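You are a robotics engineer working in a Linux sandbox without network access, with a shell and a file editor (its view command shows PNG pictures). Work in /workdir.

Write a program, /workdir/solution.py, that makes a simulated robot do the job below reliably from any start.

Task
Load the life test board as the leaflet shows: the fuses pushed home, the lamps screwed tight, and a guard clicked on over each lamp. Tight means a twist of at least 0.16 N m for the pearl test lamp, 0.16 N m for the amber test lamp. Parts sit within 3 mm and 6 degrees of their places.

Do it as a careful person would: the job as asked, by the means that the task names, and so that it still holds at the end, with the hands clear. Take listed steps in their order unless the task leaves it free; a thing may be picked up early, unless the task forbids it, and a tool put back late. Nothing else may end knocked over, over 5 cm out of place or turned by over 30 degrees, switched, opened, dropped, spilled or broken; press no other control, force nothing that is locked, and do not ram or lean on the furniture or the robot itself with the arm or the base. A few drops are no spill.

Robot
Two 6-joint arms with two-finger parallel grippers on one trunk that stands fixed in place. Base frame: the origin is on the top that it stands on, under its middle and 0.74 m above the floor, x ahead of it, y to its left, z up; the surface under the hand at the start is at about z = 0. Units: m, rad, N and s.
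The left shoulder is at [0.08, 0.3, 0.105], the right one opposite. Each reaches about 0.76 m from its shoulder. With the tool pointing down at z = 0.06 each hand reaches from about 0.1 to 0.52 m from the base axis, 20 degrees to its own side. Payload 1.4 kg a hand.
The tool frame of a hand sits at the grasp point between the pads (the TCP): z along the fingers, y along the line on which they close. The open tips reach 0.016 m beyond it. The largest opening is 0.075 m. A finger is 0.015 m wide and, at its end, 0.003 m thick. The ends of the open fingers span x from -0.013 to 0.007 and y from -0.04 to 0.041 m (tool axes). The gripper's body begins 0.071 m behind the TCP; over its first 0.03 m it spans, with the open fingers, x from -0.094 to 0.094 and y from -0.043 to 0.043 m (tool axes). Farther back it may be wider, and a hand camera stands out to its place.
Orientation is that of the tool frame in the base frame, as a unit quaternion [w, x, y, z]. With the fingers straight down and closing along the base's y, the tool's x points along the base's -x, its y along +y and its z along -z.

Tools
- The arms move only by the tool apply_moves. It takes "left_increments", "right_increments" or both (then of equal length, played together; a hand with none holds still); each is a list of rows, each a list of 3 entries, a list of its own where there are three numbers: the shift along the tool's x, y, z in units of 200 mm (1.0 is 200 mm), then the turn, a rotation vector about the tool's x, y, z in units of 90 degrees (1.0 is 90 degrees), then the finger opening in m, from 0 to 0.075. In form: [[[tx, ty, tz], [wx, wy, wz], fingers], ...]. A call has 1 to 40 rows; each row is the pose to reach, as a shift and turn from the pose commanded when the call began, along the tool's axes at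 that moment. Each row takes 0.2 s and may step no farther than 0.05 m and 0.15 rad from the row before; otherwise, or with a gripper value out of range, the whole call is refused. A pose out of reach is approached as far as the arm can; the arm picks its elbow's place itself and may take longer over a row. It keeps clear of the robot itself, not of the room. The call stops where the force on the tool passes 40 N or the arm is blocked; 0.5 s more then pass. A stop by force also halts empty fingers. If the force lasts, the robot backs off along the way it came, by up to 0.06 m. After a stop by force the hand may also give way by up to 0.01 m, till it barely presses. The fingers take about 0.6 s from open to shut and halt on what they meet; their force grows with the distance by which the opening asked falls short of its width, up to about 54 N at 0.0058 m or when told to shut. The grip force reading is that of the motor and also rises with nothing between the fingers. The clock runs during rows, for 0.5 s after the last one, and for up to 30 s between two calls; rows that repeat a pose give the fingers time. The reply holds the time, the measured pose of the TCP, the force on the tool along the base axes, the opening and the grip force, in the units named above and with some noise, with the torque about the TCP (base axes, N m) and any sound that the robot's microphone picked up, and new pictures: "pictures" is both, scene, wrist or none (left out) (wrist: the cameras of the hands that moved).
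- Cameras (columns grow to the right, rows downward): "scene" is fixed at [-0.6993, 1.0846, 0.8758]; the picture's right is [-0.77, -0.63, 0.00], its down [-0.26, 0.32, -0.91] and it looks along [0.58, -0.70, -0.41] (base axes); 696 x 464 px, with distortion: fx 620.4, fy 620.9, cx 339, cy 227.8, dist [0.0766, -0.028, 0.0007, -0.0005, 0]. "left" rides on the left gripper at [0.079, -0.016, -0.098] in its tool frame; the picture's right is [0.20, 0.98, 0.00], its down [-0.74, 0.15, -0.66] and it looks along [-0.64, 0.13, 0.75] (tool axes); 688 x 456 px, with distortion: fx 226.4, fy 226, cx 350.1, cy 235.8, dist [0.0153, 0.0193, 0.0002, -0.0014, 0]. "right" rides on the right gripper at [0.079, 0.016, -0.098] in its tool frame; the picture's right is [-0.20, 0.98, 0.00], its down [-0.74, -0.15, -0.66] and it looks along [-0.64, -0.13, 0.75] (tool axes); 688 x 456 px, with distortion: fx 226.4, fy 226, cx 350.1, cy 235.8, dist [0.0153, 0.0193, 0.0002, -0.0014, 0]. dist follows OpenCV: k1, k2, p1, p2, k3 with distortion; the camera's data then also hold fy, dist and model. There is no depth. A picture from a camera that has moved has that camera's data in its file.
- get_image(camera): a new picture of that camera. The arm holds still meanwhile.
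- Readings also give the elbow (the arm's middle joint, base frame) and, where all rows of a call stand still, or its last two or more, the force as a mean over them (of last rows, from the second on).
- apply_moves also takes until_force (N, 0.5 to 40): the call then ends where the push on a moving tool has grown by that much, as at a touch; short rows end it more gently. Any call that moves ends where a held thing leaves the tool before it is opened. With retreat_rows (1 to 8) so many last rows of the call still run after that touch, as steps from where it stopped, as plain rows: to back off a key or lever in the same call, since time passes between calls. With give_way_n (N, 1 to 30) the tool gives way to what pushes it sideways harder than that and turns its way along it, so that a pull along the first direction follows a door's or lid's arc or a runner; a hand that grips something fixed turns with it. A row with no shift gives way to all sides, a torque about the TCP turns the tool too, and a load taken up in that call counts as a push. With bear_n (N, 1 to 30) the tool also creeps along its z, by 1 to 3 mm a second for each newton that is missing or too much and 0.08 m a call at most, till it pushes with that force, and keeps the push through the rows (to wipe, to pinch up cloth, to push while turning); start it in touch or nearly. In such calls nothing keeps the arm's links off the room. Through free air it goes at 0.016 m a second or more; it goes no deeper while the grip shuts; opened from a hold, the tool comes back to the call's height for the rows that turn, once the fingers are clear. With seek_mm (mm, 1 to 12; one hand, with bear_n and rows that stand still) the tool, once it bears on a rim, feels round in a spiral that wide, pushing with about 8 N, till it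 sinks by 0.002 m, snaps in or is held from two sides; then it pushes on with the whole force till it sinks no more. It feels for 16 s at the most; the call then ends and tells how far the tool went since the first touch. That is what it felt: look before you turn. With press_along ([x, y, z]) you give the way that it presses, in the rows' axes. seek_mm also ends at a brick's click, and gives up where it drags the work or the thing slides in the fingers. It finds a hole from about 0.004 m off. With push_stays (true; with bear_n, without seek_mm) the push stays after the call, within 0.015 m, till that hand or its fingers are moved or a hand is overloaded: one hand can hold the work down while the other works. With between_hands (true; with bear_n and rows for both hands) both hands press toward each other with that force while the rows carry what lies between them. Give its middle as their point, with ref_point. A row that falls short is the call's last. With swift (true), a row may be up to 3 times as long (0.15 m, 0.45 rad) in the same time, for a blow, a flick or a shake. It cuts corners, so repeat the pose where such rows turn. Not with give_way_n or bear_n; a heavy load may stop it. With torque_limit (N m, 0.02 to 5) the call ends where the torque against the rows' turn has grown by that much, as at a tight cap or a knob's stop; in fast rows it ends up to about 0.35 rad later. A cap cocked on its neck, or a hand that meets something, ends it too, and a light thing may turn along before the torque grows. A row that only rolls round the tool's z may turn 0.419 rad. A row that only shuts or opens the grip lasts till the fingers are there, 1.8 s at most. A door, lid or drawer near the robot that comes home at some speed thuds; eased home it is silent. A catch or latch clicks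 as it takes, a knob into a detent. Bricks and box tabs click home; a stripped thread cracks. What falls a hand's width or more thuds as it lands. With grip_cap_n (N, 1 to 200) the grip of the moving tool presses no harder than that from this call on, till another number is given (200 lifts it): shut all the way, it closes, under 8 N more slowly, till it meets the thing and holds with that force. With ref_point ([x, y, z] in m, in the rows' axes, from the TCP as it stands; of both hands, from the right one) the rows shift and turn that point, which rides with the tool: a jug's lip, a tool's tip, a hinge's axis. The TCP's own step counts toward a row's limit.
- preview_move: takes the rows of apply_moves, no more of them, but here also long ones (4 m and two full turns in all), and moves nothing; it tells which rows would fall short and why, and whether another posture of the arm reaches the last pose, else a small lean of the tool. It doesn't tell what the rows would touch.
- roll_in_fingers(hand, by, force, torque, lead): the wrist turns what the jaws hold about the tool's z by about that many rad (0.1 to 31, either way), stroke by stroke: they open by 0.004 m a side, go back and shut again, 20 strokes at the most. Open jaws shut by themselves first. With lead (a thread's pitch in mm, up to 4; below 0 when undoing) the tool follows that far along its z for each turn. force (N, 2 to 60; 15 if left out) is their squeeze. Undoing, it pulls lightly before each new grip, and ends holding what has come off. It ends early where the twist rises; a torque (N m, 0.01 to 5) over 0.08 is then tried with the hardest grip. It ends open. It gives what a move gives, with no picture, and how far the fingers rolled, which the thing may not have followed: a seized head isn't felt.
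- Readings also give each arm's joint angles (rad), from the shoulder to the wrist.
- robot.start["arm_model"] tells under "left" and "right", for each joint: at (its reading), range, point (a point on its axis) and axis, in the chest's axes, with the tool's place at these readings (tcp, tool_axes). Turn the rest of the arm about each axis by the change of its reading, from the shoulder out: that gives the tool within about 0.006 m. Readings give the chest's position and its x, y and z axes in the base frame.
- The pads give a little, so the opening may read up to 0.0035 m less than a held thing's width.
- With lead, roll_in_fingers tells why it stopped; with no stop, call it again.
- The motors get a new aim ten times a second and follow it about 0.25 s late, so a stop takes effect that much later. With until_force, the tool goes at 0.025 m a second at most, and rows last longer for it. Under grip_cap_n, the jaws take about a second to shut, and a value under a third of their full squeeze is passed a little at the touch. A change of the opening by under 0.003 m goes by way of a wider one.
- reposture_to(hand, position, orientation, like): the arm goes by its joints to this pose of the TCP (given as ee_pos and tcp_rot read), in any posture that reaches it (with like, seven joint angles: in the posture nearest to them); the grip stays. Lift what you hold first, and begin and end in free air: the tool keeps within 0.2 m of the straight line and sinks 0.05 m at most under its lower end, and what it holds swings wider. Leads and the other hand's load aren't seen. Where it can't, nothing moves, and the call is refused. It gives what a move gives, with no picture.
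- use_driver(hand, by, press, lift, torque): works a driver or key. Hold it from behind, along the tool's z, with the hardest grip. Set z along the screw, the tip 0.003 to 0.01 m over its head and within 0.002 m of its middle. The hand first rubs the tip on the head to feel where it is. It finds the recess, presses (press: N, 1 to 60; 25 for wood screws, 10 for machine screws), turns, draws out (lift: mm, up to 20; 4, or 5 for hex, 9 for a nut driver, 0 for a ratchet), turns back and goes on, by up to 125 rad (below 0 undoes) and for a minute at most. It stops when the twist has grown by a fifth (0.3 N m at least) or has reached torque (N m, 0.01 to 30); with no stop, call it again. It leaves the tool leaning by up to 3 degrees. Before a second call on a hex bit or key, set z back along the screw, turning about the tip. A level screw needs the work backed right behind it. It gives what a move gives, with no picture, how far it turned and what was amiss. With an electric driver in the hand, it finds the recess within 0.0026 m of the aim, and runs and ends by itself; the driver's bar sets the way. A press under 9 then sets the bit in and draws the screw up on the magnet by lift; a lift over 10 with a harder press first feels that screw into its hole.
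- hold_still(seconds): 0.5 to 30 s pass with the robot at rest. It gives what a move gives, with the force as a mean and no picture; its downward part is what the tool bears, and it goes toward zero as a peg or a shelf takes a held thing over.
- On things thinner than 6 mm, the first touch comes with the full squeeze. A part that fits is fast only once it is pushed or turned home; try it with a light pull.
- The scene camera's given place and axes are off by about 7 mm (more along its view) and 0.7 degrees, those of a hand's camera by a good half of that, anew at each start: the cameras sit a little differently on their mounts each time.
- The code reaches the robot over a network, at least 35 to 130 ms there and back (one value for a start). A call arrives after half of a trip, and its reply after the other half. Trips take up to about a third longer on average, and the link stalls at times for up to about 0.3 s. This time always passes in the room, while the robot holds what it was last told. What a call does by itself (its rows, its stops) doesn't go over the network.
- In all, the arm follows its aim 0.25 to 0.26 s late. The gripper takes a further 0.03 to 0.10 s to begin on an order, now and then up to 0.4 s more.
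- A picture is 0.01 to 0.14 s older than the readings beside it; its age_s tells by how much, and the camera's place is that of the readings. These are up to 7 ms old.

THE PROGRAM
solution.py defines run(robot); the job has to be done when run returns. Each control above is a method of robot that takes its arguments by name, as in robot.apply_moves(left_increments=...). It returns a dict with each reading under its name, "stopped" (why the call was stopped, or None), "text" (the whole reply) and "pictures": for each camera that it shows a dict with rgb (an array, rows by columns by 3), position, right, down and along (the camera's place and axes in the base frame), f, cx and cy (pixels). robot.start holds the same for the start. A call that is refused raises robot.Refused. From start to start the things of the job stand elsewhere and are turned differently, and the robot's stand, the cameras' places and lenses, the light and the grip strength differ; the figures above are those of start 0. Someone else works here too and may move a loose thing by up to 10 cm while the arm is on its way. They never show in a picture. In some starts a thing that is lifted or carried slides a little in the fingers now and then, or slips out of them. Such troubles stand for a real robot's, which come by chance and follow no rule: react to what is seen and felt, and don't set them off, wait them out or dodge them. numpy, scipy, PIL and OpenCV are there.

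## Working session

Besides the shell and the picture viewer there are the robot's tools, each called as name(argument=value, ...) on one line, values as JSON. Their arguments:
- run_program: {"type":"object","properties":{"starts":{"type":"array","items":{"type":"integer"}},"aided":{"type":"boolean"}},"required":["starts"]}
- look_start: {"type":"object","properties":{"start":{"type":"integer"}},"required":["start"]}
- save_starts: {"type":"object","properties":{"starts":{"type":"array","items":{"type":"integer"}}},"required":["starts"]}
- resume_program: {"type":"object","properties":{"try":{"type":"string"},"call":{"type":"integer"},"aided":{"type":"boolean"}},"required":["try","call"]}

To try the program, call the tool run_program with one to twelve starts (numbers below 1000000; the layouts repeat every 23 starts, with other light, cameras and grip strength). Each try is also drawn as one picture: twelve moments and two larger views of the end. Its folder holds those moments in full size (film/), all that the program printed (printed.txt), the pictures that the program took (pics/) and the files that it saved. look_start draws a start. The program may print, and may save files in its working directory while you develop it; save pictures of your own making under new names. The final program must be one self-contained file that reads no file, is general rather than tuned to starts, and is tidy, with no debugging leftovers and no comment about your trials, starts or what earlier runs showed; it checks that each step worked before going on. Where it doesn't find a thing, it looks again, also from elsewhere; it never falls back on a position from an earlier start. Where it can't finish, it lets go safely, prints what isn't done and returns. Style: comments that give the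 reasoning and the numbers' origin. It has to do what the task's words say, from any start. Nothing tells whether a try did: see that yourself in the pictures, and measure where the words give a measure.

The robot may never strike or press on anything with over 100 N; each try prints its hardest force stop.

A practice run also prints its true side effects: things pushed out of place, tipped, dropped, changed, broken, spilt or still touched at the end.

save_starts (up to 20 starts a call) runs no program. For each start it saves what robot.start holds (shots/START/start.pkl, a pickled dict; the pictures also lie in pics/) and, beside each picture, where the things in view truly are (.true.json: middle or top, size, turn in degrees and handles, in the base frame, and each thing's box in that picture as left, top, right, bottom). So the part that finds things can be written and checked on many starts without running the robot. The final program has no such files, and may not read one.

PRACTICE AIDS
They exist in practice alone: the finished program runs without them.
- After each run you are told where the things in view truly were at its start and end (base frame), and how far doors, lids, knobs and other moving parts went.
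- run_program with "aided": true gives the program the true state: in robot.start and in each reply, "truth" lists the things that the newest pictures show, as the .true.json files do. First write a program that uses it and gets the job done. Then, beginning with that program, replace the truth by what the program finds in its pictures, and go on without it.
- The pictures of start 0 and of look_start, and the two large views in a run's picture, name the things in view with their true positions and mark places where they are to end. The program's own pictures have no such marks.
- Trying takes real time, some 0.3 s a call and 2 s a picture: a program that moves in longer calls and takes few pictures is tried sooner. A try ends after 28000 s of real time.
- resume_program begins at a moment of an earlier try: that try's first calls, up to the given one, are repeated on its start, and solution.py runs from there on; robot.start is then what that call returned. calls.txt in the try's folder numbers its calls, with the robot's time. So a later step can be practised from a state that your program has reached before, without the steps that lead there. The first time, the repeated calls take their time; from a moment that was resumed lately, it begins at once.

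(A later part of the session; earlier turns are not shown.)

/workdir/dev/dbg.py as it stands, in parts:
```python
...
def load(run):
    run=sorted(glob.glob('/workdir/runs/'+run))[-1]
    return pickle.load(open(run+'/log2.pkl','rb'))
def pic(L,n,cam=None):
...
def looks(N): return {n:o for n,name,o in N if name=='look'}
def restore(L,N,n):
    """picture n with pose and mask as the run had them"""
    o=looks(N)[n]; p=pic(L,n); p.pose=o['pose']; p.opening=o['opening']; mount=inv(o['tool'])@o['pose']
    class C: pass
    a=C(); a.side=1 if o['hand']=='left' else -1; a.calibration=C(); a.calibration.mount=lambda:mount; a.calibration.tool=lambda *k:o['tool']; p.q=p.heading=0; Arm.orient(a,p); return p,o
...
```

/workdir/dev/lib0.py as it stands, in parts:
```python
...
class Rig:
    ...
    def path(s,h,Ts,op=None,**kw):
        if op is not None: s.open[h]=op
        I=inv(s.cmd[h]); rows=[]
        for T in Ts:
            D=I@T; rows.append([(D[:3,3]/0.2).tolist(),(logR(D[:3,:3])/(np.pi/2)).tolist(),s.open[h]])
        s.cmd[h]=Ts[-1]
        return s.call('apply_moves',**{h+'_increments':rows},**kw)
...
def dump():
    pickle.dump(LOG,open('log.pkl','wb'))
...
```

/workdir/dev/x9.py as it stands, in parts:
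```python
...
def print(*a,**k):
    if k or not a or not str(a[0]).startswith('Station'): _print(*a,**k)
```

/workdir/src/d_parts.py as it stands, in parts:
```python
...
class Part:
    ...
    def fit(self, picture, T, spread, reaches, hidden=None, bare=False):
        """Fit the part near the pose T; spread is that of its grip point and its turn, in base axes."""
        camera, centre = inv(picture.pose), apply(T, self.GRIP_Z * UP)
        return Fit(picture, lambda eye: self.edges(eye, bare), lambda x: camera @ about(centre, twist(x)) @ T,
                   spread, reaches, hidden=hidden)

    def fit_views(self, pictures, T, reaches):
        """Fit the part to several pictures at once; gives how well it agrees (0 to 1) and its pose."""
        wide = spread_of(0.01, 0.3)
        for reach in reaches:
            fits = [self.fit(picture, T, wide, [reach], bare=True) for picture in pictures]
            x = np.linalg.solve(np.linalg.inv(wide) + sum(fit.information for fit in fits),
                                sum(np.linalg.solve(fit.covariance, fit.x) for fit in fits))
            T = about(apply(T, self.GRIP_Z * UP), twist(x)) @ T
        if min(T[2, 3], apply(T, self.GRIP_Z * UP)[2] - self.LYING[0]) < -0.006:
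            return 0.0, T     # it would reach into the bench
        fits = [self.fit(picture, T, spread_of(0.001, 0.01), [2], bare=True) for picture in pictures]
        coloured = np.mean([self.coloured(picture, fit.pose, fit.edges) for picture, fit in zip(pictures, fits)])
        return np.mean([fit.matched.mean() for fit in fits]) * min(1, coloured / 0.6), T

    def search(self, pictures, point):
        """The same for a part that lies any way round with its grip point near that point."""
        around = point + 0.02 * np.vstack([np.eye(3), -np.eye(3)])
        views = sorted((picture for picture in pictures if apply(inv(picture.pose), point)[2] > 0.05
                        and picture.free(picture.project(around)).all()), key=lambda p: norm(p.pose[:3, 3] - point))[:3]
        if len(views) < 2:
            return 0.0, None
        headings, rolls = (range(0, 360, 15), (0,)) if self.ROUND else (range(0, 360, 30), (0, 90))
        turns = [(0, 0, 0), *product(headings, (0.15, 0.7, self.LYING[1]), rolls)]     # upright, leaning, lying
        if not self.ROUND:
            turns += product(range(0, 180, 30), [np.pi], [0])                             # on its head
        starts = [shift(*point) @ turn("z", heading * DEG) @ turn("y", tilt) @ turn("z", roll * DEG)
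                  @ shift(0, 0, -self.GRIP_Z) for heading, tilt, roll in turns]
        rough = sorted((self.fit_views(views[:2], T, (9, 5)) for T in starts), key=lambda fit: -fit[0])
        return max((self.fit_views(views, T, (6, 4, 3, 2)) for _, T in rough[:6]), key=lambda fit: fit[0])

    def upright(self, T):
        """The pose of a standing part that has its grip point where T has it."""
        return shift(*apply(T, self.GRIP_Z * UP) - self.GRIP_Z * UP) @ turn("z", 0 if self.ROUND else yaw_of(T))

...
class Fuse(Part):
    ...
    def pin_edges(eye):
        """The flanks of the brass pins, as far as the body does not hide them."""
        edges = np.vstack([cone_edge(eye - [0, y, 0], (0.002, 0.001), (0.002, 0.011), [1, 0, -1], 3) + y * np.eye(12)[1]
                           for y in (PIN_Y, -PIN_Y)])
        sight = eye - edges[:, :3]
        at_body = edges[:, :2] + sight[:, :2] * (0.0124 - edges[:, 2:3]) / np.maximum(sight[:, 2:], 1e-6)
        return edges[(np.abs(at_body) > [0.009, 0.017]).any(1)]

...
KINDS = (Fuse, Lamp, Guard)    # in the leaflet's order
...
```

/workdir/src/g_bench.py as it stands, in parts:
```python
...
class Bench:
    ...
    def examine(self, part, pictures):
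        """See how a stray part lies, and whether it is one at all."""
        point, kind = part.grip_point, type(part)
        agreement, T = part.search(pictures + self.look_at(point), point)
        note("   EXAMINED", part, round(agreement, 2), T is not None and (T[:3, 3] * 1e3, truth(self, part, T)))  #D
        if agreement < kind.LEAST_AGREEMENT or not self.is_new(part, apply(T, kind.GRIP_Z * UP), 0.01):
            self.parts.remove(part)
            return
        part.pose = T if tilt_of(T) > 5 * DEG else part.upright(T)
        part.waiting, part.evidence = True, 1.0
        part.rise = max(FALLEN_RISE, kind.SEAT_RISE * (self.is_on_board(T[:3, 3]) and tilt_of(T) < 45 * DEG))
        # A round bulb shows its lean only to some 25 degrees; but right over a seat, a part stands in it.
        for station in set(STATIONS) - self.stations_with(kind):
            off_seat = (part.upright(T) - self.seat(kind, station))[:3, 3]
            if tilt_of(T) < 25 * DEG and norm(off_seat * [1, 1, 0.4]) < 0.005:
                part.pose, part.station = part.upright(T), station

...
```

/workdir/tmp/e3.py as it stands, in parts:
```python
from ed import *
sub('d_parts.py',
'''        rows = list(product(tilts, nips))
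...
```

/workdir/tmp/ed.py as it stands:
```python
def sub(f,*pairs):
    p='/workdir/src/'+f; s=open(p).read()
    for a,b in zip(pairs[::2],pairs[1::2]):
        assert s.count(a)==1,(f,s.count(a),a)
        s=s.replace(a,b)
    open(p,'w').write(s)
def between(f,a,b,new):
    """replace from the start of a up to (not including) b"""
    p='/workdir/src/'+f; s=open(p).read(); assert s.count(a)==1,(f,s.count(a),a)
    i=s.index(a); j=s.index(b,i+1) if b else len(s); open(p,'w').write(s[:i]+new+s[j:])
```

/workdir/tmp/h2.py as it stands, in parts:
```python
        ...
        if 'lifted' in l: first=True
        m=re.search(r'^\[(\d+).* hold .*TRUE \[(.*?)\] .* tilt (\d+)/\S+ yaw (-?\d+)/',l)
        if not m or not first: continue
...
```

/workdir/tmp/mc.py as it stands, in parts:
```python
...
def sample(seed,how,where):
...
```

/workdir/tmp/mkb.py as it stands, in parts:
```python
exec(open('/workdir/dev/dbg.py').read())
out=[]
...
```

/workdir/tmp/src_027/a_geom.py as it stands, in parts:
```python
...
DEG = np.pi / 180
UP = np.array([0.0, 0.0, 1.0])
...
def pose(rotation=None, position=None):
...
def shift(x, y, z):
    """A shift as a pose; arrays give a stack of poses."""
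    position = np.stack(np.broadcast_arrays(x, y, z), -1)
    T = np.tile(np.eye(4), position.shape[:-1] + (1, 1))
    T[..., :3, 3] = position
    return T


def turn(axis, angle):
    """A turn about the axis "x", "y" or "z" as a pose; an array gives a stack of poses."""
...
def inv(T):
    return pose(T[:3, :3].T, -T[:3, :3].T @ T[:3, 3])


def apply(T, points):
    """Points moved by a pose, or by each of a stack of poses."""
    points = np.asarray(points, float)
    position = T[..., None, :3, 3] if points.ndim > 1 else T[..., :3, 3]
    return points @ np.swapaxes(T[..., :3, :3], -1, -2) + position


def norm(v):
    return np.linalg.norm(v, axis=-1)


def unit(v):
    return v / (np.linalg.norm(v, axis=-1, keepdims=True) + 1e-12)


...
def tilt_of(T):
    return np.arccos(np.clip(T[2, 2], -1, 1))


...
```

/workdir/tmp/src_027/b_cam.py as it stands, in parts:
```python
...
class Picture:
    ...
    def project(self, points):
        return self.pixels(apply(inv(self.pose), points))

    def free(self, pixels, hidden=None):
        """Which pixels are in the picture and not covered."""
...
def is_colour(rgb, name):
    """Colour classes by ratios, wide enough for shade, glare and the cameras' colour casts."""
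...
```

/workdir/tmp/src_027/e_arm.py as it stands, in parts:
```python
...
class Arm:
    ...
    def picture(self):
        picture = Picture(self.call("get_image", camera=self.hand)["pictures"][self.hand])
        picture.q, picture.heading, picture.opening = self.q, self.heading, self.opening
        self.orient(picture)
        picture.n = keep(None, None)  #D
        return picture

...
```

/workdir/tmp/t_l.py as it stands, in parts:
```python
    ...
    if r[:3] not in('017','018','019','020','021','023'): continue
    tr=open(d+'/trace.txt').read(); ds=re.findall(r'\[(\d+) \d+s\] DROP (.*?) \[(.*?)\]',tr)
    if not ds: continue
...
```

View /workdir/tmp/m.png

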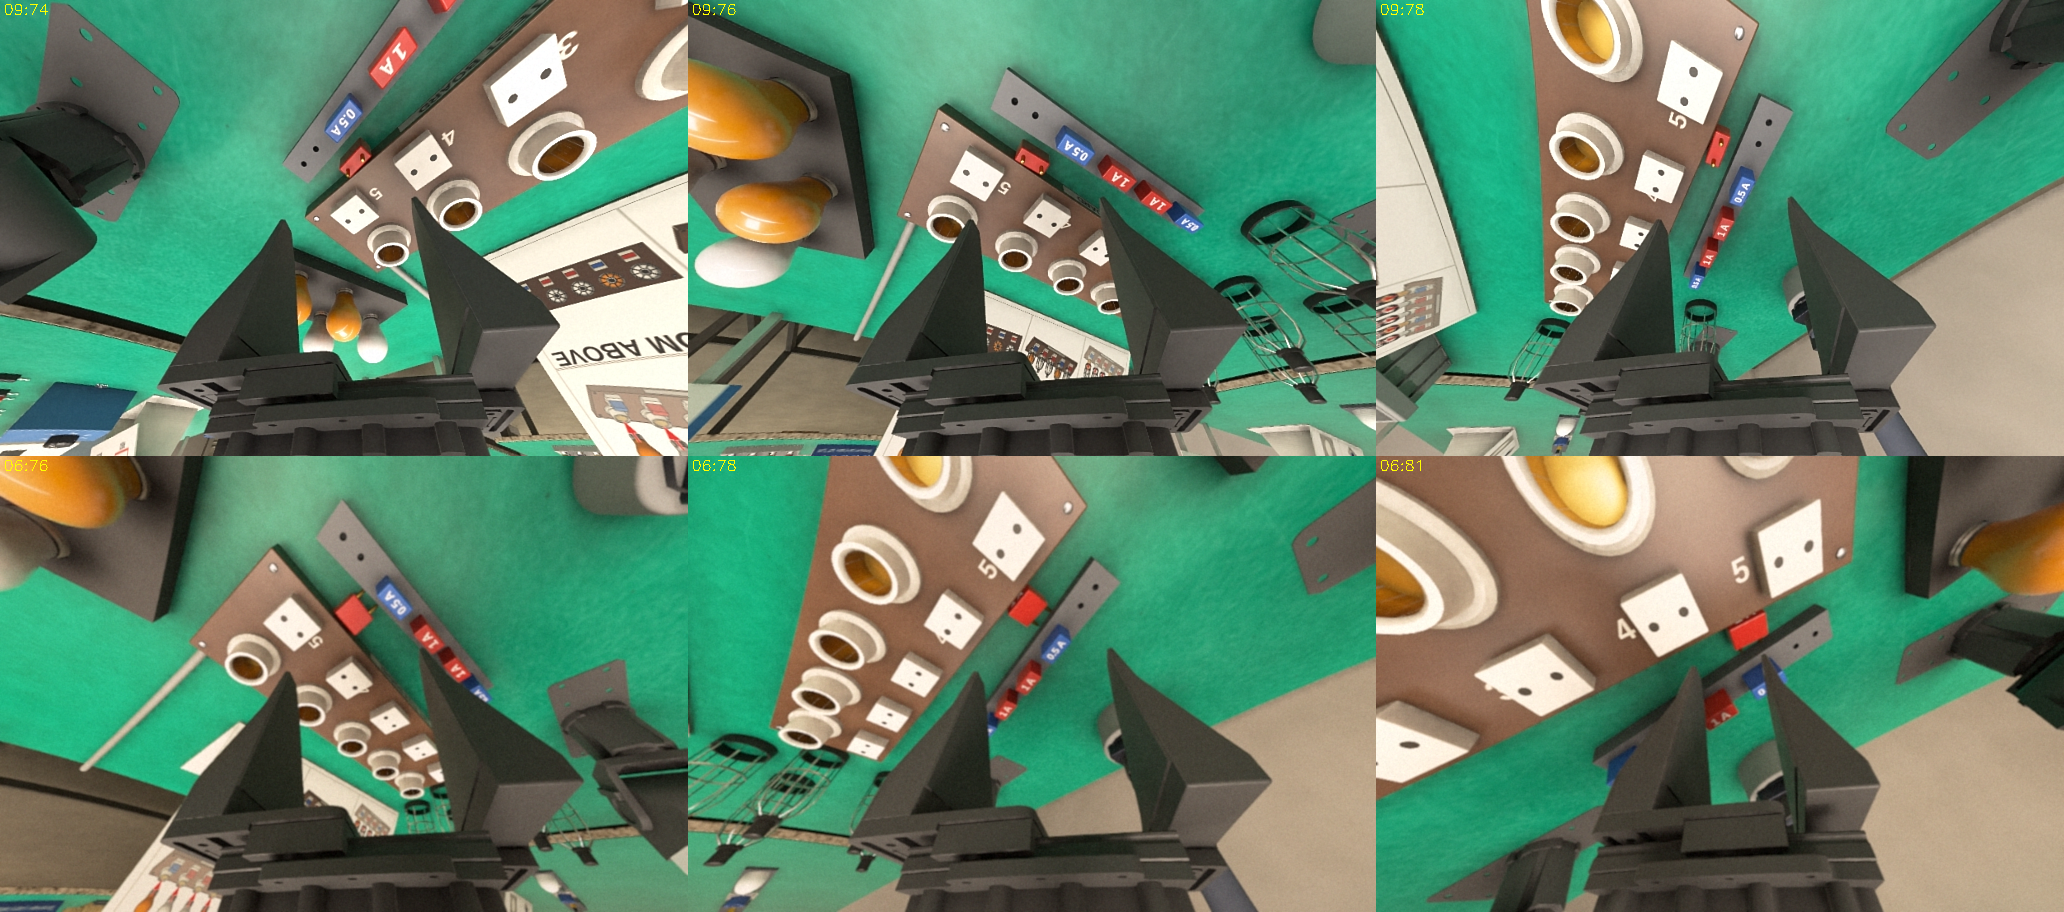

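```bash
cd /workdir && cat src/b_cam.py
```

```text
# ---------------------------------------------------------------- pictures
# Things are measured by laying the edges of a model over a picture. An edge point is a row of
# twelve numbers: its place, its tangent, the direction that leads out across it, and the mix of
# R, G and B that falls in that direction.

BRIGHT = np.array([0.33, 0.34, 0.33])
DARK = -BRIGHT
REDDISH = np.array([1.0, -1.0, 0.0])
BLUISH = np.array([0.0, -1.0, 1.0])
ANY_STEP = np.zeros(3)     # for shiny metal, which may be lighter or darker than its background


class Picture:
    """A picture of a hand's camera, with its lens and pose."""

    def __init__(self, data):
        self.rgb = np.asarray(data["rgb"], np.float32)
        self.height, self.width = self.rgb.shape[:2]
        self.focal = np.array([data["f"], data.get("fy", data["f"])], float)
        self.centre = np.array([data["cx"], data["cy"]], float)
        self.dist = np.array(data.get("dist", np.zeros(5)), float)
        axes = np.c_[data["right"], data["down"], data["along"]]
        self.pose = pose(nearest_rotation(axes), data["position"])   # by the motors, till the arm corrects it
        self.hidden = np.zeros((self.height, self.width), np.uint8)  # covered by the gripper
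        self.hidden_between = self.hidden.copy()                     # the same for a thing between the fingers

    def pixels(self, points):
        """Pixels of points given in the camera's frame."""
        z = np.maximum(points[..., 2], 1e-3)
        x, y = points[..., 0] / z, points[..., 1] / z
        x, y = np.clip(x, -9, 9), np.clip(y, -9, 9)
        r2 = np.minimum(x * x + y * y, 6)    # the lens formula holds only near the picture
        k1, k2, p1, p2, k3 = self.dist
        gain = 1 + r2 * (k1 + r2 * (k2 + r2 * k3))
        u = x * gain + 2 * p1 * x * y + p2 * (r2 + 2 * x * x)
        v = y * gain + p1 * (r2 + 2 * y * y) + 2 * p2 * x * y
        return np.stack([u, v], -1) * self.focal + self.centre

    def project(self, points):
        return self.pixels(apply(inv(self.pose), points))

    def free(self, pixels, hidden=None):
        """Which pixels are in the picture and not covered."""
        hidden = self.hidden if hidden is None else hidden
        u, v = pixels[..., 0], pixels[..., 1]
        inside = (u > 3) & (u < self.width - 4) & (v > 3) & (v < self.height - 4)
        rows = np.clip(v + 0.5, 0, self.height - 1).astype(int)
        columns = np.clip(u + 0.5, 0, self.width - 1).astype(int)
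        return inside & (hidden[rows, columns] == 0)

    def sample(self, pixels, image=None):
        image = self.rgb if image is None else image
        grid = np.asarray(pixels, np.float32)
        if grid.ndim == 2:
            return self.sample(grid[None], image)[0]
        return cv2.remap(image, grid[..., 0], grid[..., 1], cv2.INTER_LINEAR,
                         borderMode=cv2.BORDER_REPLICATE)

    def cover(self, mask, points, margin=3):
        """Mark the outline of a convex body (points in the camera's frame) in a mask."""
        points = points[points[:, 2] > 0.01]
        if len(points) > 2:
            hull = cv2.convexHull(np.round(self.pixels(points)).astype(np.int32))
            cv2.fillConvexPoly(mask, hull, 1)
            if margin:
                cv2.polylines(mask, [hull], True, 1, 2 * margin)


def is_colour(rgb, name):
    """Colour classes by ratios, wide enough for shade, glare and the cameras' colour casts."""
    red, green, blue = np.moveaxis(rgb, -1, 0)
    if name == "red":
        return (red > np.minimum(1.8 * green + 10, green + 80)) & (blue > 0.6 * green)
    if name == "blue":
        return (blue > 1.2 * green + 8) & (blue > 1.4 * red + 8)
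    if name == "amber":
        return (red > 1.12 * green + 5) & (green > 1.45 * blue + 5)
    if name == "pearl":
        return (rgb.min(-1) > 0.68 * rgb.max(-1)) & (green > 125)
    if name == "green":
        return (green > 1.3 * red + 15) & (green > blue)
    return (rgb.max(-1) < 110) & (np.abs(green - red) < 30)     # black


def top_view(picture, z, cell):
    """The picture laid on the level z of the bench within reach: places, colours, which are seen."""
    x, y = np.meshgrid(np.arange(0.0, 0.62, cell), np.arange(-0.8, 0.85, cell), indexing="ij")
    places = np.stack([x, y, np.full_like(x, z)], -1)
    local = apply(inv(picture.pose), places)
    pixels = picture.pixels(local)
    return places, picture.sample(pixels), picture.free(pixels) & (local[..., 2] > 0.02)


def peaks(score, count, radius, least):
    """The highest cells of a map that reach a least value, at least radius cells apart."""
    score, found = score.copy(), []
    for _ in range(count):
        i, j = np.unravel_index(score.argmax(), score.shape)
        if score[i, j] < least:
            break
        found.append((float(score[i, j]), i, j))
        cv2.circle(score, (int(j), int(i)), radius, -1e9, -1)
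    return found


def line_edge(a, b, outward, colour, count, trim=0.12):
    a, b = np.asarray(a, float), np.asarray(b, float)
    t = np.linspace(trim, 1 - trim, count)[:, None]
    return np.c_[a + t * (b - a), np.tile(np.r_[unit(b - a), outward, colour], (count, 1))]


def arc_edge(centre, radius, colour, count, middle=0.0, half=np.pi):
    """Points of a level circle within half of the bearing middle."""
    a = middle + half * (2 * (np.arange(count) + 0.5) / count - 1)
    out = np.c_[np.cos(a), np.sin(a), 0 * a]
    return np.c_[np.asarray(centre) + radius * out, np.cross(UP, out), out, np.tile(colour, (count, 1))]


def crease_edge(eye, points, tangent, a, b, colour, grazing=0.0):
    """A crease between faces with the normals a and b is an outline where just one faces the eye."""
    edges, sight = np.hstack(np.broadcast_arrays(points, tangent, a + b, colour)), unit(eye - points)
    return edges[((sight * a).sum(1) > grazing) != ((sight * b).sum(1) > grazing)]


def rim_edge(eye, radius, z, up, out, colour, count):
    """Outline at the upper or lower (up: 1, -1), outer or inner (out: 1, -1) rim of a tube."""
    arc = arc_edge(z * UP, radius, colour, count)
    return crease_edge(eye, arc[:, :3], arc[:, 3:6], up * UP, out * arc[:, 6:9], colour)


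def cone_edge(eye, low, high, colour, count):
    """Outline on both flanks of a cone about the z axis between two (radius, z)."""
    radius, z = np.tile(np.linspace(low, high, 2 * count + 1)[1::2].T, 2)
    slope = (high[0] - low[0]) / (high[1] - low[1])
    cosine = (radius - slope * (z - eye[2])) / (norm(eye[:2]) + 1e-9)
    a = np.arctan2(eye[1], eye[0]) + np.repeat([1, -1], count) * np.arccos(np.clip(cosine, -1, 1))
    out = np.c_[np.cos(a), np.sin(a), 0 * a]
    points, normal = radius[:, None] * out + z[:, None] * UP, unit(out - slope * UP)
    edges = np.hstack(np.broadcast_arrays(points, unit(np.cross(normal, points - eye)), normal, colour))
    return edges[np.abs(cosine) < 0.95]


def ball_edge(eye, centre, radius, colour, count):
    towards, sine = unit(eye - centre), min(radius / norm(eye - centre), 0.99)
    u, a = unit(np.cross(towards, [0.01, 0.02, 1])), np.arange(count)[:, None] * 2 * np.pi / count
    normal = sine * towards + np.sqrt(1 - sine ** 2) * (u * np.cos(a) + np.cross(towards, u) * np.sin(a))
    return np.hstack(np.broadcast_arrays(centre + radius * normal, unit(np.cross(normal, towards)), normal, colour))


def find_edges(picture, edges, T, reach, hidden):
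    """Search across each model edge (T: model to camera) for the step in colour that it makes.

    Gives which points are in view, which of them were found, where, and the edges' normals.
    """
    points = apply(T, edges[:, :3])
    at = picture.pixels(points)
    along = unit(picture.pixels(points + 1e-4 * edges[:, 3:6] @ T[:3, :3].T) - at)
    out = picture.pixels(points + 1e-4 * edges[:, 6:9] @ T[:3, :3].T) - at
    normal = np.c_[along[:, 1], -along[:, 0]]
    normal *= np.sign((normal * out).sum(1))[:, None]
    steps = np.arange(-reach - 2, reach + 2.01, 0.5)
    line = at[:, None] + steps[None, :, None] * normal[:, None]
    profile = sum(picture.sample(line + k * along[:, None]) for k in (-0.8, 0, 0.8)) / 3
    slope, colour = -2 * gaussian_filter1d(profile, 1.4, axis=1, order=1), edges[:, None, 9:12]
    fall = np.where(colour.any(2), (slope * colour).sum(2), np.abs(slope).mean(2))
    inner = fall[:, 1:-1]
    peak = (inner >= fall[:, :-2]) & (inner > fall[:, 2:]) & (np.abs(steps[1:-1]) <= reach)
    # Steps under 3 grey levels a pixel are grain; of the others, near and strong ones win.
    score = np.sqrt(np.where(peak & (inner > 3), inner, 0)) * np.exp(-0.5 * (steps[1:-1] / reach) ** 2)
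    i, j = np.arange(len(edges)), score.argmax(1) + 1
    a, b, c = fall[i, j - 1], fall[i, j], fall[i, j + 1]
    offset = steps[j] + np.clip(0.25 * (a - c) / np.minimum(a - 2 * b + c, -1e-6), -0.5, 0.5)
    visible = (points[:, 2] > 0.02) & picture.free(at, hidden)
    return visible, visible & (score.max(1) > 0), at + offset[:, None] * normal, normal


class Fit:
    """Fits the parameters x of a model's pose, place(x) in the camera's frame, to a picture.

    edges_of(eye) gives the model's edges as seen from that point of its own frame. spread is
    how far x is expected to lie from zero: standard deviations or a covariance matrix.
    """

    def __init__(self, picture, edges_of, place, spread, reaches=(8, 5, 3, 2), start=None, hidden=None):
        spread = np.asarray(spread, float)
        prior = np.diag(spread ** -2.0) if spread.ndim == 1 else np.linalg.inv(spread)
        x = np.zeros(len(spread)) if start is None else np.array(start, float)
        information = prior
        for reach in reaches:
            edges = edges_of(inv(place(x))[:3, 3])
            _, found, at, normal = find_edges(picture, edges, place(x), reach, hidden)
            points, at, normal = edges[found, :3], at[found], normal[found]
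            if len(points) < 4:
                break
            miss, J = jacobian(lambda v: ((picture.pixels(apply(place(v), points)) - at) * normal).sum(1), x)
            step = np.zeros(len(x))
            for width in np.array([1.0, 0.6, 0.4, 0.3, 0.25]) * reach:
                # Blur and glare move an edge by some 0.7 px; strays count less and less.
                weight = 1 / (1 + ((miss + J @ step) / width) ** 2) ** 2 / 0.7 ** 2
                information = J.T @ (J * weight[:, None]) + prior
                step = -np.linalg.solve(information, J.T @ (weight * miss) + prior @ x)
            x = x + step
        self.x, self.pose, self.covariance = x, place(x), np.linalg.inv(information)
        self.information = information - prior
        self.edges = edges_of(inv(self.pose)[:3, 3])
        self.visible, found, at, normal = find_edges(picture, self.edges, self.pose, 2, hidden)
        miss = ((picture.pixels(apply(self.pose, self.edges[:, :3])) - at) * normal).sum(1)
        self.matched = found & (np.abs(miss) < 0.9)
        self.count = int(self.matched.sum())
        self.share = self.count / max(int(self.visible.sum()), 1)
        self.score = self.count * self.share - 0.5 * x @ prior @ x
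```

```bash
cd /workdir/tmp && cat > mkd.py <<'E'
exec(open('/workdir/dev/dbg.py').read())
import re
D=[]
for f in sorted(glob.glob('/workdir/runs/0[2-9]*/trace.txt')):
    run=f.split('/')[-2]; lines=[l for l in open(f) if 'EXAMINED' in l and 'TRUE' in l]
    if not lines or not os.path.exists(f.replace('trace.txt','log2.pkl')): continue
    L,N=load(run); lk=looks(N); seen=[]
    for l in lines:
        n=int(l[1:].split()[0]); name=re.search(r'EXAMINED (\w+)',l)[1]; colour='black' if name=='guard' else name
        c=np.array(eval(re.search(r'TRUE (\[.*?\])',l)[1])); tilt=int(re.search(r'tilt (\d+)/',l)[1]); err=np.array(re.search(r'err \[(.*?)\]',l)[1].split(),float)
        if norm(err)>30 or any(norm(c-s)<.004 for s in seen): continue
        ns=[k for k in (n-4,n-2,n) if k in lk and lk[k].get('tag')!='far']
        if len(ns)<2: continue
        seen.append(c); ps=[]
        for k in ns:
            p,o=restore(L,N,k); p.rgb=p.rgb.astype(np.uint8); ps.append(p)
        board=o['board']; c=apply(board@inv(shift(.3,round(board[1,3]*20)/20,0)),c)
        D.append(dict(run=run,n=n,colour=colour,c=c,tilt=tilt,pics=ps,board=board,parts=o['parts']))
        print(run,n,colour,(apply(inv(board),c)*1e3).round(),tilt,len(ps))
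pickle.dump(D,open('exam.pkl','wb'))
E
OMP_NUM_THREADS=1 python3 mkd.py | column -c 200; grep -n "def orient" -A22 ../src/e_arm.py
```

```text
260:    def orient(self, picture):
261-        """Give one of this arm's pictures its pose and gripper mask by the newest calibration."""
262-        mount = self.calibration.mount()
263-        picture.pose = self.calibration.tool(picture.q, picture.heading) @ mount
264-        near, far = ((FINGER_BODY + [0, picture.opening / 2, 0]) * [1, side, 1] for side in (-self.side, self.side))
265-        body = [[x, y, z] for x in (-0.09, 0.008) for y in (-0.07, 0.07) for z in (-0.062, -0.11)]
266-        picture.hidden[:] = picture.hidden_between[:] = 0
267-        for points in (near, far, body):
268-            picture.cover(picture.hidden, apply(inv(mount), points))
269-        # The camera sits 16 mm to one side; only a finger as near the middle hides what is between them.
270-        if picture.opening < 0.036:
271-            picture.cover(picture.hidden_between, apply(inv(mount), near), 2)
272-
273-    # -- reach
274-
275-    def joints(self, tools):
276-        return self.calibration.joints(tools, self.heading)
277-
278-    def joints_leaning(self, tools, anchor=(0, 0, 0), most=24 * DEG):
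279-        """Joint angles for poses, each leant outward about a point of the tool as little as will do.
280-
281-        High up or far out, the wrist cannot bend enough to hold the fingers straight down.
282-        """bash: column: command not found
```

```bash
cd /workdir/tmp && OMP_NUM_THREADS=1 python3 mkd.py | paste - - - ; ls -la exam.pkl
cat > ex.py <<'E'
exec(open('/workdir/dev/dbg.py').read())
D=pickle.load(open('/workdir/tmp/exam.pkl','rb')); part=int(sys.argv[2]); good=[]
for i,d in enumerate(D):
    kind=next(k for k in KINDS if d['colour'] in k.COLOURS)
    if kind.name not in sys.argv[1] or i%2!=part: continue
    for p in d['pics']: p.rgb=p.rgb.astype(np.float32); p.board=d['board']
    rng=np.random.default_rng(i); s=''; t=time.time()
    for k in range(3):
        pt=d['c']+rng.normal(0,.006,3); pt[2]=max(.007,d['c'][2]+(.015,0,-.008)[k])
        a,T=kind(d['colour'],None).search(d['pics'],pt)
        if T is None: s+=' none'; continue
        e=norm(apply(T,[0,0,{'fuse':.018,'lamp':.044,'guard':.057}[kind.name]])-d['c'])*1e3; dt=tilt_of(T)/DEG-d['tilt']; ok=e<3.5 and abs(dt)<8; good.append(ok)
        s+=' | %s %.2f e%.1f t%+d'%(' *'[not ok],a,e,dt)
    print(i,d['run'],d['colour'],d['tilt'],s,'%.1fs'%((time.time()-t)/3),flush=True); d['pics']=None
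print(np.sum(good),len(good))
E
cat > ex.sh <<'E'
cd /workdir/tmp; export OMP_NUM_THREADS=1; python3 ex.py $1 0 > ex0.txt 2>&1 & python3 ex.py $1 1 > ex1.txt 2>&1; wait; cat ex0.txt ex1.txt | sort -n
E
bash ex.sh fuse
```

```text
020_start23 76 blue [-154.   -9.    7.] 90 3	020_start23 155 amber [ 8. 36. 66.] 0 3	020_start23 223 black [-190.  252.   57.] 0 2
021_start25 77 red [-115.  -74.   24.] 90 3	021_start25 153 amber [44. 32. 66.] 0 3	021_start25 219 black [-167.  320.   28.] 94 3
021_start26 77 red [ -95. -106.   15.] 90 3	021_start30 77 red [-95.  -5.   7.] 90 3	021_start30 162 amber [99. 17. 20.] 78 3
021_start30 271 black [-107.  292.   28.] 94 3	021_start31 77 red [-23. -42.  29.] 90 3	021_start31 180 amber [-88. 120.  25.] 69 3
021_start31 251 black [ 88. 178.  29.] 90 3	021_start32 78 red [-12. -79.  39.] 93 3	021_start32 149 amber [-22. -25.  52.] 103 3
021_start32 219 black [ 44. 288.  28.] 94 3	021_start33 131 red [-159.  -21.   23.] 0 3	021_start33 160 red [-103.  116.   18.] 13 3
021_start33 270 amber [ 121. -181.   24.] 90 3	022_start51 773 black [-137.  304.   57.] 0 3	023_start25 80 red [-112.  -75.   24.] 90 3
023_start25 189 amber [44. 32. 66.] 0 3	023_start25 239 black [-164.  225.   57.] 0 3	023_start26 77 red [-126.  -88.    7.] 90 3
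023_start26 137 amber [179.  56.  20.] 78 3	023_start26 215 black [117. 308.  57.] 0 3	023_start26 222 black [24. 80. 80.] 0 3
023_start30 78 red [-87. -33.  18.] 180 3	023_start30 139 amber [ 9. 40. 42.] 78 3	023_start30 223 black [-29. 259.  57.] 0 3
023_start31 79 red [ -87. -109.   15.] 90 3	023_start31 168 amber [-27. -37.  42.] 78 3	023_start31 247 black [-115.  269.   28.] 94 3
023_start35 79 red [ -88. -119.   18.] 180 3	023_start35 135 amber [-28.  37.  42.] 78 3	023_start35 207 black [-172.  248.   57.] 0 3
023_start36 77 red [-110. -134.    7.] 90 3	023_start36 210 pearl [  57. -104.   66.] 0 3	023_start36 268 black [-59. 343.  62.] 42 3
023_start37 79 red [-93. -46.   7.] 90 3	023_start37 217 amber [24. 43. 42.] 78 3	023_start37 265 black [-159.  309.   29.] 90 3
023_start38 78 red [-113. -160.    7.] 90 3	023_start38 177 amber [33. 36. 66.] 0 3	023_start38 225 black [-92. 274.  57.] 0 3
024_start25 55 blue [-109.  -19.   23.] 0 3	024_start25 63 pearl [ -23. -391.   49.] 0 3	024_start25 71 black [-48. 387.  57.] 0 3
024_start25 77 black [-156.  257.   57.] 0 3	024_start25 83 black [-73. 282.  57.] 0 3	024_start25 89 black [121. 260.  57.] 0 3
024_start26 54 red [-111.  -13.   23.] 0 3	024_start26 60 amber [ -10. -362.   49.] 0 3	024_start26 68 black [-73. 402.  57.] 0 3
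024_start26 74 black [-75. 255.  57.] 0 3	024_start26 80 black [-185.  294.   57.] 0 3	024_start26 86 black [128. 218.  57.] 0 3
024_start30 59 pearl [  71. -390.   49.] 0 3	024_start30 67 black [-162.  372.   57.] 0 3	024_start30 73 black [-56. 379.  57.] 0 3
024_start30 79 black [-28. 260.  57.] 0 3	024_start30 85 black [-111.  205.   57.] 0 3	024_start31 54 blue [-119.  184.   23.] 0 3
024_start31 60 amber [  18. -279.   49.] 0 3	024_start31 68 black [  9. 264.  57.] 0 3	024_start31 74 black [-160.  269.   57.] 0 3
024_start31 80 black [-194.  358.   57.] 0 3	024_start31 86 black [-29. 361.  57.] 0 3	024_start35 54 blue [-113.   47.   23.] 0 3
024_start35 60 pearl [-120. -329.   49.] 0 3	024_start35 68 black [-167.  286.   57.] 0 3	024_start35 74 black [ -7. 391.  57.] 0 3
024_start35 80 black [-80. 300.  57.] 0 3	024_start35 86 black [  0. 289.  57.] 0 3	024_start36 55 red [-146.  -27.   23.] 0 3
024_start36 63 pearl [  10. -386.   49.] 0 3	024_start36 71 black [-167.  324.   57.] 0 3	024_start36 77 black [-41. 391.  57.] 0 3
024_start36 83 black [-139.  183.   57.] 0 3	024_start36 89 black [ 90. 315.  57.] 0 3	024_start37 55 red [-131.  -28.   23.] 0 3
024_start37 63 pearl [ -81. -379.   49.] 0 3	024_start37 71 black [-143.  390.   57.] 0 3	024_start37 77 black [ 25. 404.  57.] 0 3
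024_start37 83 black [-104.  294.   57.] 0 3	024_start37 89 black [  4. 274.  57.] 0 3	024_start6 55 blue [-136. -131.   23.] 0 3
024_start6 63 amber [-123. -337.   49.] 0 3	024_start6 71 black [ -5. 270.  57.] 0 3	024_start6 77 black [-189.  291.   57.] 0 3
024_start6 83 black [-19. 382.  57.] 0 3	024_start6 89 black [-125.  184.   57.] 0 3	025_start26 66 black [-73. 402.  57.] 0 3
025_start26 72 black [-185.  294.   57.] 0 3	025_start26 78 black [-75. 255.  57.] 0 3	025_start30 79 black [-111.  205.   57.] 0 3
025_start30 85 black [-28. 260.  57.] 0 3	025_start37 63 pearl [ -81. -379.   49.] 0 3	028_start104 76 red [-100.  -95.    7.] 90 3
028_start106 78 red [ -84. -127.    9.] 73 3	028_start106 565 red [  28. -328.   30.] 90 3	028_start109 78 red [ -74. -125.   18.] 180 3
028_start113 74 red [-97. -63.  18.] 180 3	028_start114 79 red [-156.    6.    7.] 90 3	028_start92 77 red [ -61. -124.   29.] 90 3
028_start95 77 red [-139.  -95.   15.] 90 3		
-rw-r--r-- 1 agent agent 497625020 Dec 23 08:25 exam.pkl
0 020_start23 blue 90  |   1.00 e1.2 t+0 |   1.00 e1.0 t+0 |   1.00 e1.2 t+0 2.8s
3 021_start25 red 90  | * 0.20 e13.4 t-71 |   0.95 e0.7 t+0 |   0.99 e0.6 t+0 2.8s
6 021_start26 red 90  | * 0.62 e7.6 t-30 | * 0.70 e3.9 t-82 | * 0.70 e4.0 t-83 2.8s
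7 021_start30 red 90  |   0.94 e0.9 t-1 |   0.94 e0.9 t-1 | * 0.38 e8.9 t-11 2.9s
10 021_start31 red 90  |   0.94 e1.2 t-1 |   0.95 e1.2 t-1 |   0.94 e1.2 t-1 3.1s
13 021_start32 red 93  | * 0.36 e11.4 t-41 |   0.92 e0.8 t+0 | * 0.43 e19.3 t-7 3.1s
16 021_start33 red 0  |   0.80 e0.3 t+1 | * 0.33 e18.2 t+15 | * 0.64 e13.4 t+178 2.8s
17 021_start33 red 13  |   0.99 e0.7 t+1 | * 0.52 e12.3 t+4 |   0.98 e0.6 t+1 2.4s
20 023_start25 red 90  |   0.96 e0.7 t+0 | * 0.59 e11.8 t-42 |   0.96 e0.7 t+0 3.0s
21 42
23 023_start26 red 90  | * 0.39 e8.3 t-51 | * 0.45 e13.9 t-2 | * 0.52 e5.7 t+54 2.6s
27 023_start30 red 180  | * 0.56 e7.9 t-74 |   0.64 e2.0 t-1 |   0.66 e1.8 t+0 2.8s
30 023_start31 red 90  |   0.98 e1.2 t+0 | * 0.67 e12.6 t+1 |   0.98 e1.2 t+0 2.7s
33 023_start35 red 180  |   0.63 e1.8 t-2 |   0.65 e2.1 t-4 |   0.63 e1.8 t-2 2.7s
35 51
36 023_start36 red 90  |   0.83 e1.0 t-2 |   0.83 e1.0 t-2 | * 0.77 e0.9 t-37 2.8s
39 023_start37 red 90  |   0.81 e1.2 t+0 |   0.89 e1.1 t-3 | * 0.40 e11.4 t-19 2.9s
42 023_start38 red 90  |   0.92 e1.2 t+0 |   0.92 e1.1 t+0 |   0.92 e1.2 t+0 3.3s
45 024_start25 blue 0  |   0.82 e0.6 t+0 |   0.81 e0.6 t+0 | * 0.69 e13.2 t+178 3.5s
51 024_start26 red 0  |   0.99 e0.9 t+0 | * 0.78 e13.9 t+179 | * 0.34 e5.8 t+52 3.5s
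62 024_start31 blue 0  |   0.95 e1.0 t+0 |   0.95 e1.0 t+0 | * 0.37 e16.5 t+2 3.3s
68 024_start35 blue 0  | * 0.45 e11.2 t+79 |   0.97 e0.3 t+2 |   0.97 e0.3 t+2 3.3s
74 024_start36 red 0  |   0.98 e0.7 t+0 |   0.98 e0.7 t+0 |   0.98 e0.7 t+0 3.4s
80 024_start37 red 0  |   0.92 e0.6 t+0 | * 0.31 e8.3 t+37 |   0.92 e0.6 t+0 3.4s
86 024_start6 blue 0  |   0.89 e0.4 t+0 |   0.87 e0.3 t+0 |   0.93 e0.4 t+0 3.4s
98 028_start104 red 90  | * 0.72 e12.9 t+1 |   0.95 e0.8 t+0 |   0.95 e0.8 t+0 3.0s
99 028_start106 red 73  | * 0.72 e5.2 t+1 |   0.83 e1.0 t-2 | * 0.58 e13.4 t+33 3.4s
100 028_start106 red 90  | * 0.57 e11.5 t-48 |   0.80 e0.8 t+0 | * 0.62 e12.2 t-36 3.0s
101 028_start109 red 180  |   0.61 e1.7 t-2 | * 0.64 e9.1 t-141 | * 0.60 e7.5 t-117 3.3s
102 028_start113 red 180  | * 0.58 e10.8 t-101 | * 0.52 e10.7 t-101 |   0.57 e1.6 t-2 2.7s
103 028_start114 red 90  |   0.86 e0.7 t-2 | * 0.61 e8.1 t+34 | * 0.59 e13.6 t+10 3.1s
104 028_start92 red 90  |   0.86 e1.8 t-4 |   0.84 e1.5 t+0 |   0.86 e1.0 t+0 3.3s
105 028_start95 red 90  | * 0.68 e12.9 t-1 |   0.76 e0.4 t+0 | * 0.68 e12.9 t-1 3.0s
```

```bash
cd /workdir/tmp && bash ex.sh lamp,guard > base_lg.txt; grep -c . base_lg.txt; grep "\*" base_lg.txt | grep -v " 0  |" ; awk 'NF==2' base_lg.txt
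```

```text
77
5 021_start25 black 94  | * 0.09 e55.6 t-4 | * 0.09 e53.8 t-8 | * 0.09 e53.6 t+1 2.5s
8 021_start30 amber 78  |   0.91 e0.7 t-1 |   0.91 e0.7 t-1 | * 0.35 e19.2 t-19 2.3s
9 021_start30 black 94  | * 0.08 e56.6 t+6 | * 0.06 e61.1 t+2 | * 0.07 e50.3 t-6 2.1s
11 021_start31 amber 69  | * 0.32 e17.4 t-8 | * 0.37 e16.3 t-2 | * 0.32 e22.4 t+14 2.5s
12 021_start31 black 90  | * 0.10 e55.5 t+1 | * 0.10 e50.0 t+0 | * 0.07 e50.3 t+2 2.9s
14 021_start32 amber 103  | * 0.36 e15.5 t-65 | * 0.40 e11.6 t-3 | * 0.43 e16.5 t-8 3.0s
15 021_start32 black 94  | * 0.07 e50.2 t-7 | * 0.07 e47.6 t-6 | * 0.05 e60.0 t-2 2.9s
18 021_start33 amber 90  | * 0.33 e7.3 t-46 | * 0.37 e4.5 t-18 | * 0.29 e18.6 t-28 2.6s
24 023_start26 amber 78  | * 0.37 e21.2 t-10 | * 0.40 e22.7 t-10 | * 0.00 e41.3 t-73 2.4s
28 023_start30 amber 78  | * 0.42 e7.2 t-31 | * 0.42 e17.0 t-23 | * 0.36 e15.4 t-15 2.4s
31 023_start31 amber 78  | * 0.43 e18.2 t-14 | * 0.39 e17.9 t+13 | * 0.38 e14.6 t+19 2.4s
32 023_start31 black 94  | * 0.04 e57.5 t-7 | * 0.06 e53.5 t-7 | * 0.07 e50.9 t-11 2.2s
34 023_start35 amber 78  | * 0.32 e12.4 t-38 | * 0.33 e21.0 t-22 | * 0.38 e13.1 t-31 2.5s
38 023_start36 black 42  | * 0.23 e33.7 t-10 | * 0.06 e47.1 t+52 | * 0.11 e41.3 t+59 2.6s
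40 023_start37 amber 78  | * 0.38 e6.1 t-39 | * 0.46 e22.7 t-5 | * 0.38 e29.4 t-5 2.4s
41 023_start37 black 90  | * 0.11 e52.3 t+2 | * 0.10 e54.7 t+1 | * 0.10 e55.8 t+0 2.6s
7 108
17 117
```

```bash
cd /workdir/tmp && python3 - <<'E'
s=open('mkd.py').read()
s=s.replace("        seen.append(c); ps=[]","        if tilt==0 and run[:3] in('024','025') and colour not in('red','blue') and run[-2:] not in ('25','37'): continue\n        seen.append(c); ps=[]")
s=s.replace("        D.append(dict(","""        foot=np.array(eval(re.search(r'array\\((\\[.*?\\])',l)[1]))/1e3; K=next(k for k in KINDS if colour in k.COLOURS); mid={'fuse':.018,'lamp':.044,'guard':.057}[K.name]
        g=c+unit(c+err/1e3-foot)*(K.GRIP_Z-mid) if norm(err)<6 else c+(K.GRIP_Z-mid)*np.cos(tilt*DEG)*UP
        D.append(dict(g=g,""")
open('mkd.py','w').write(s)
s=open('ex.py').read()
s=s.replace("pt=d['c']+rng.normal(0,.006,3); pt[2]=max(.007,d['c'][2]+(.015,0,-.008)[k])","pt=d['g']+rng.normal(0,.006,3); pt[2]=max(.007,d['g'][2]+(.017,0,-.008)[k])")
open('ex.py','w').write(s)
E
OMP_NUM_THREADS=1 python3 mkd.py | wc -l; bash ex.sh fuse > base_f.txt;  awk 'NF==2' base_f.txt; bash ex.sh lamp,guard > base_lg.txt; grep "\*" base_lg.txt ; awk 'NF==2' base_lg.txt
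```

```text
71
29 42
34 51
1 020_start23 amber 0  |   0.85 e0.3 t+1 | * 0.82 e4.7 t+14 |   0.88 e0.2 t+1 2.3s
2 020_start23 black 0  |   0.73 e0.5 t+0 | * 0.51 e7.7 t+7 |   0.73 e0.5 t+0 3.3s
4 021_start25 amber 0  |   0.92 e0.7 t+0 |   0.88 e0.5 t+2 | * 0.90 e3.9 t+12 2.6s
5 021_start25 black 94  | * 0.27 e13.6 t+13 | * 0.20 e56.5 t-5 |   0.60 e0.9 t+0 2.0s
8 021_start30 amber 78  | * 0.42 e9.0 t+12 |   0.91 e0.7 t-1 | * 0.34 e16.7 t+0 1.9s
11 021_start31 amber 69  | * 0.65 e10.2 t+26 |   0.88 e0.6 t-1 |   0.87 e0.6 t-1 2.1s
12 021_start31 black 90  | * 0.20 e73.8 t+18 | * 0.20 e54.8 t+7 |   0.59 e0.9 t+0 2.1s
14 021_start32 amber 103  |   0.83 e1.1 t+0 | * 0.41 e18.1 t-29 | * 0.71 e3.7 t-12 1.8s
18 021_start33 amber 90  |   0.88 e0.7 t-3 | * 0.35 e27.0 t-22 |   0.86 e0.9 t-5 1.5s
19 022_start51 black 0  | * 0.32 e6.0 t+2 |   0.61 e1.0 t+0 |   0.58 e1.0 t+0 3.2s
21 023_start25 amber 0  |   0.94 e0.6 t+0 |   0.91 e0.7 t+1 | * 0.67 e17.9 t+53 3.0s
24 023_start26 amber 78  | * 0.36 e16.8 t-12 |   0.91 e0.9 t-1 | * 0.53 e36.4 t-10 1.7s
25 023_start26 black 0  |   0.75 e0.5 t+0 | * 0.53 e7.3 t+7 |   0.75 e0.5 t+0 2.9s
26 023_start26 black 0  | * 0.42 e8.9 t+9 |   0.50 e1.5 t+1 |   0.58 e0.2 t+0 2.6s
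28 023_start30 amber 78  | * 0.54 e27.8 t-40 |   0.86 e0.5 t-1 |   0.87 e0.5 t-1 2.7s
32 023_start31 black 94  |   0.61 e1.3 t+0 |   0.62 e1.3 t+0 | * 0.00 e96.1 t+0 2.4s
37 023_start36 pearl 0  | * 0.55 e32.7 t+110 |   0.91 e0.4 t+0 | * 0.35 e23.9 t+48 2.9s
43 023_start38 amber 0  |   0.91 e1.1 t+0 | * 0.30 e26.4 t+49 |   0.91 e1.2 t+0 2.6s
46 024_start25 pearl 0  |   0.83 e1.7 t+5 | * 0.82 e3.2 t+9 | * 0.81 e4.8 t+14 2.8s
50 024_start25 black 0  |   0.85 e2.1 t+0 | * 0.54 e8.6 t+7 |   0.84 e2.1 t+0 2.5s
56 024_start37 pearl 0  | * 0.72 e14.0 t+7 | * 0.37 e13.6 t+37 | * 0.18 e5.8 t+44 2.3s
62 025_start37 pearl 0  | * 0.73 e16.1 t+11 | * 0.73 e15.2 t+7 | * 0.73 e16.2 t+11 2.1s
43 66
44 54
```

```bash
cd /workdir/tmp && cp -r ../src src_028 && cat > e4.py <<'E'
from ed import *
between('d_parts.py','    def search(self, pictures, point):','    def upright(self, T):','''    def centred(self, pictures, point):
        """The middle of the body near a point that has the part's colour in all the pictures."""
        grid = point + self.BLOB / 4 * np.mgrid[-12:13, -12:13, -12:13].reshape(3, -1).T
        votes = np.mean([is_colour(picture.sample(picture.project(grid)), self.colour) for picture in pictures], 0)
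        for _ in range(6):
            weights = (votes ** 8 * (grid[:, 2] > 0) + 1e-4) * np.exp(-0.5 * (norm(grid - point) / self.BLOB) ** 2)
            point = weights @ grid / weights.sum()
        return point

    def search(self, pictures, point):
        """The same for a part that lies any way round with its grip point near that point."""
        around = np.vstack([np.eye(3), -np.eye(3)])
        views = sorted((picture for picture in pictures if apply(inv(picture.pose), point)[2] > 0.05
                        and picture.free(picture.project(point + 0.02 * around)).all()),
                       key=lambda picture: norm(picture.pose[:3, 3] - point))[:3]
        if len(views) < 2:
            return 0.0, None

        def best_from(starts):
            rough = sorted((self.fit_views(views[:2], T, (9, 5)) for T in starts), key=lambda fit: -fit[0])
            return max((self.fit_views(views, T, (6, 4, 3, 2)) for _, T in rough[:6]), key=lambda fit: fit[0])

        headings, rolls = (range(0, 360, 15), (0,)) if self.ROUND else (range(0, 360, 30), (0, 90))
        angles = [(0, 0, 0), *product(headings, (0.15, 0.7, self.LYING[1]), rolls)]     # upright, leaning, lying
        if not self.ROUND:
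            angles += product(range(0, 180, 30), [np.pi], [0])                           # on its head
        turns = np.array([turn("z", heading * DEG) @ turn("y", tilt) @ turn("z", roll * DEG)
                          for heading, tilt, roll in angles]) @ shift(0, 0, -self.GRIP_Z)
        V = os.environ["V"]
        if "A" in V: point = self.centred(views, point)
        best = best_from(shift(*point) @ turns)
        if "B" in V: best = max(best, best_from(shift(*apply(best[1], self.GRIP_Z * UP)) @ turns), key=lambda fit: fit[0])
        if "C" in V: best = max(best, best_from(shift(*0.009 * around.T) @ best[1]), key=lambda fit: fit[0])
        return best

''')
sub('d_parts.py','''        """The flanks of the brass pins, as far as the body does not hide them."""''',
'''        """The flanks of the brass pins, as far as they are neither behind the body nor in front of it."""''',
"np.maximum(sight[:, 2:], 1e-6)","(sight[:, 2:] + 1e-9)")
E
python3 e4.py; for v in A; do V=$v bash ex.sh fuse > ${v}_f.txt;  awk 'NF==2' ${v}_f.txt; V=$v bash ex.sh lamp,guard > ${v}_lg.txt; awk 'NF==2' ${v}_lg.txt; grep -h "\*" ${v}_f.txt ${v}_lg.txt ; done
```

```text
41 42
45 51
49 54
59 66
13 021_start32 red 93  |   0.93 e0.8 t+0 |   0.93 e0.8 t+0 | * 0.76 e12.6 t-6 2.7s
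17 021_start33 red 13  | * 0.52 e15.1 t+43 | * 0.87 e22.6 t-10 | * 0.45 e7.8 t+2 2.7s
52 024_start31 blue 0  | * 0.96 e14.0 t+179 |   0.96 e0.9 t+0 |   0.96 e0.9 t+0 3.1s
61 024_start6 blue 0  |   0.86 e0.3 t+1 | * 0.87 e13.7 t+179 |   0.87 e0.3 t+1 3.3s
69 028_start92 red 90  |   0.86 e1.4 t-2 |   0.84 e1.5 t-2 | * 0.87 e2.4 t-8 2.6s
4 021_start25 amber 0  |   0.93 e0.6 t+0 |   0.92 e0.6 t+0 | * 0.92 e3.9 t+12 2.7s
5 021_start25 black 94  | * 0.35 e6.6 t+1 |   0.61 e0.9 t+0 |   0.47 e2.8 t+0 2.9s
11 021_start31 amber 69  |   0.88 e0.6 t-1 | * 0.67 e10.1 t+26 |   0.88 e0.6 t-1 2.4s
41 023_start37 black 90  | * 0.29 e10.5 t+10 | * 0.31 e13.2 t+12 | * 0.31 e13.2 t+13 2.6s
56 024_start37 pearl 0  | * 0.72 e14.6 t+7 | * 0.72 e14.6 t+7 | * 0.72 e14.6 t+7 2.6s
62 025_start37 pearl 0  | * 0.64 e21.5 t+28 | * 0.73 e15.2 t+7 | * 0.64 e21.5 t+28 2.8s
```

```bash
cd /workdir/tmp && cat > e5.py <<'E'
from ed import *
sub('d_parts.py','''        if min(T[2, 3], apply(T, self.GRIP_Z * UP)[2] - self.LYING[0]) < -0.006:
            return 0.0, T     # it would reach into the bench
''','''        height = apply(T, self.GRIP_Z * UP)[2] - self.LYING[0]
        if min(T[2, 3], height) < -0.006 or (tilt_of(T) > 150 * DEG and height > 0.01):
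            return 0.0, T     # it would reach into the bench, or hover on its head
''')
E
python3 e5.py; for v in AB AC; do V=$v bash ex.sh fuse,lamp,guard > ${v}.txt;  awk 'NF==2' ${v}.txt; grep -h "\*" ${v}.txt ; done
```

```text
Still running in the background as job /tmp/bash_jobs.1000/06b5f4f38413 (pid 10563).
```

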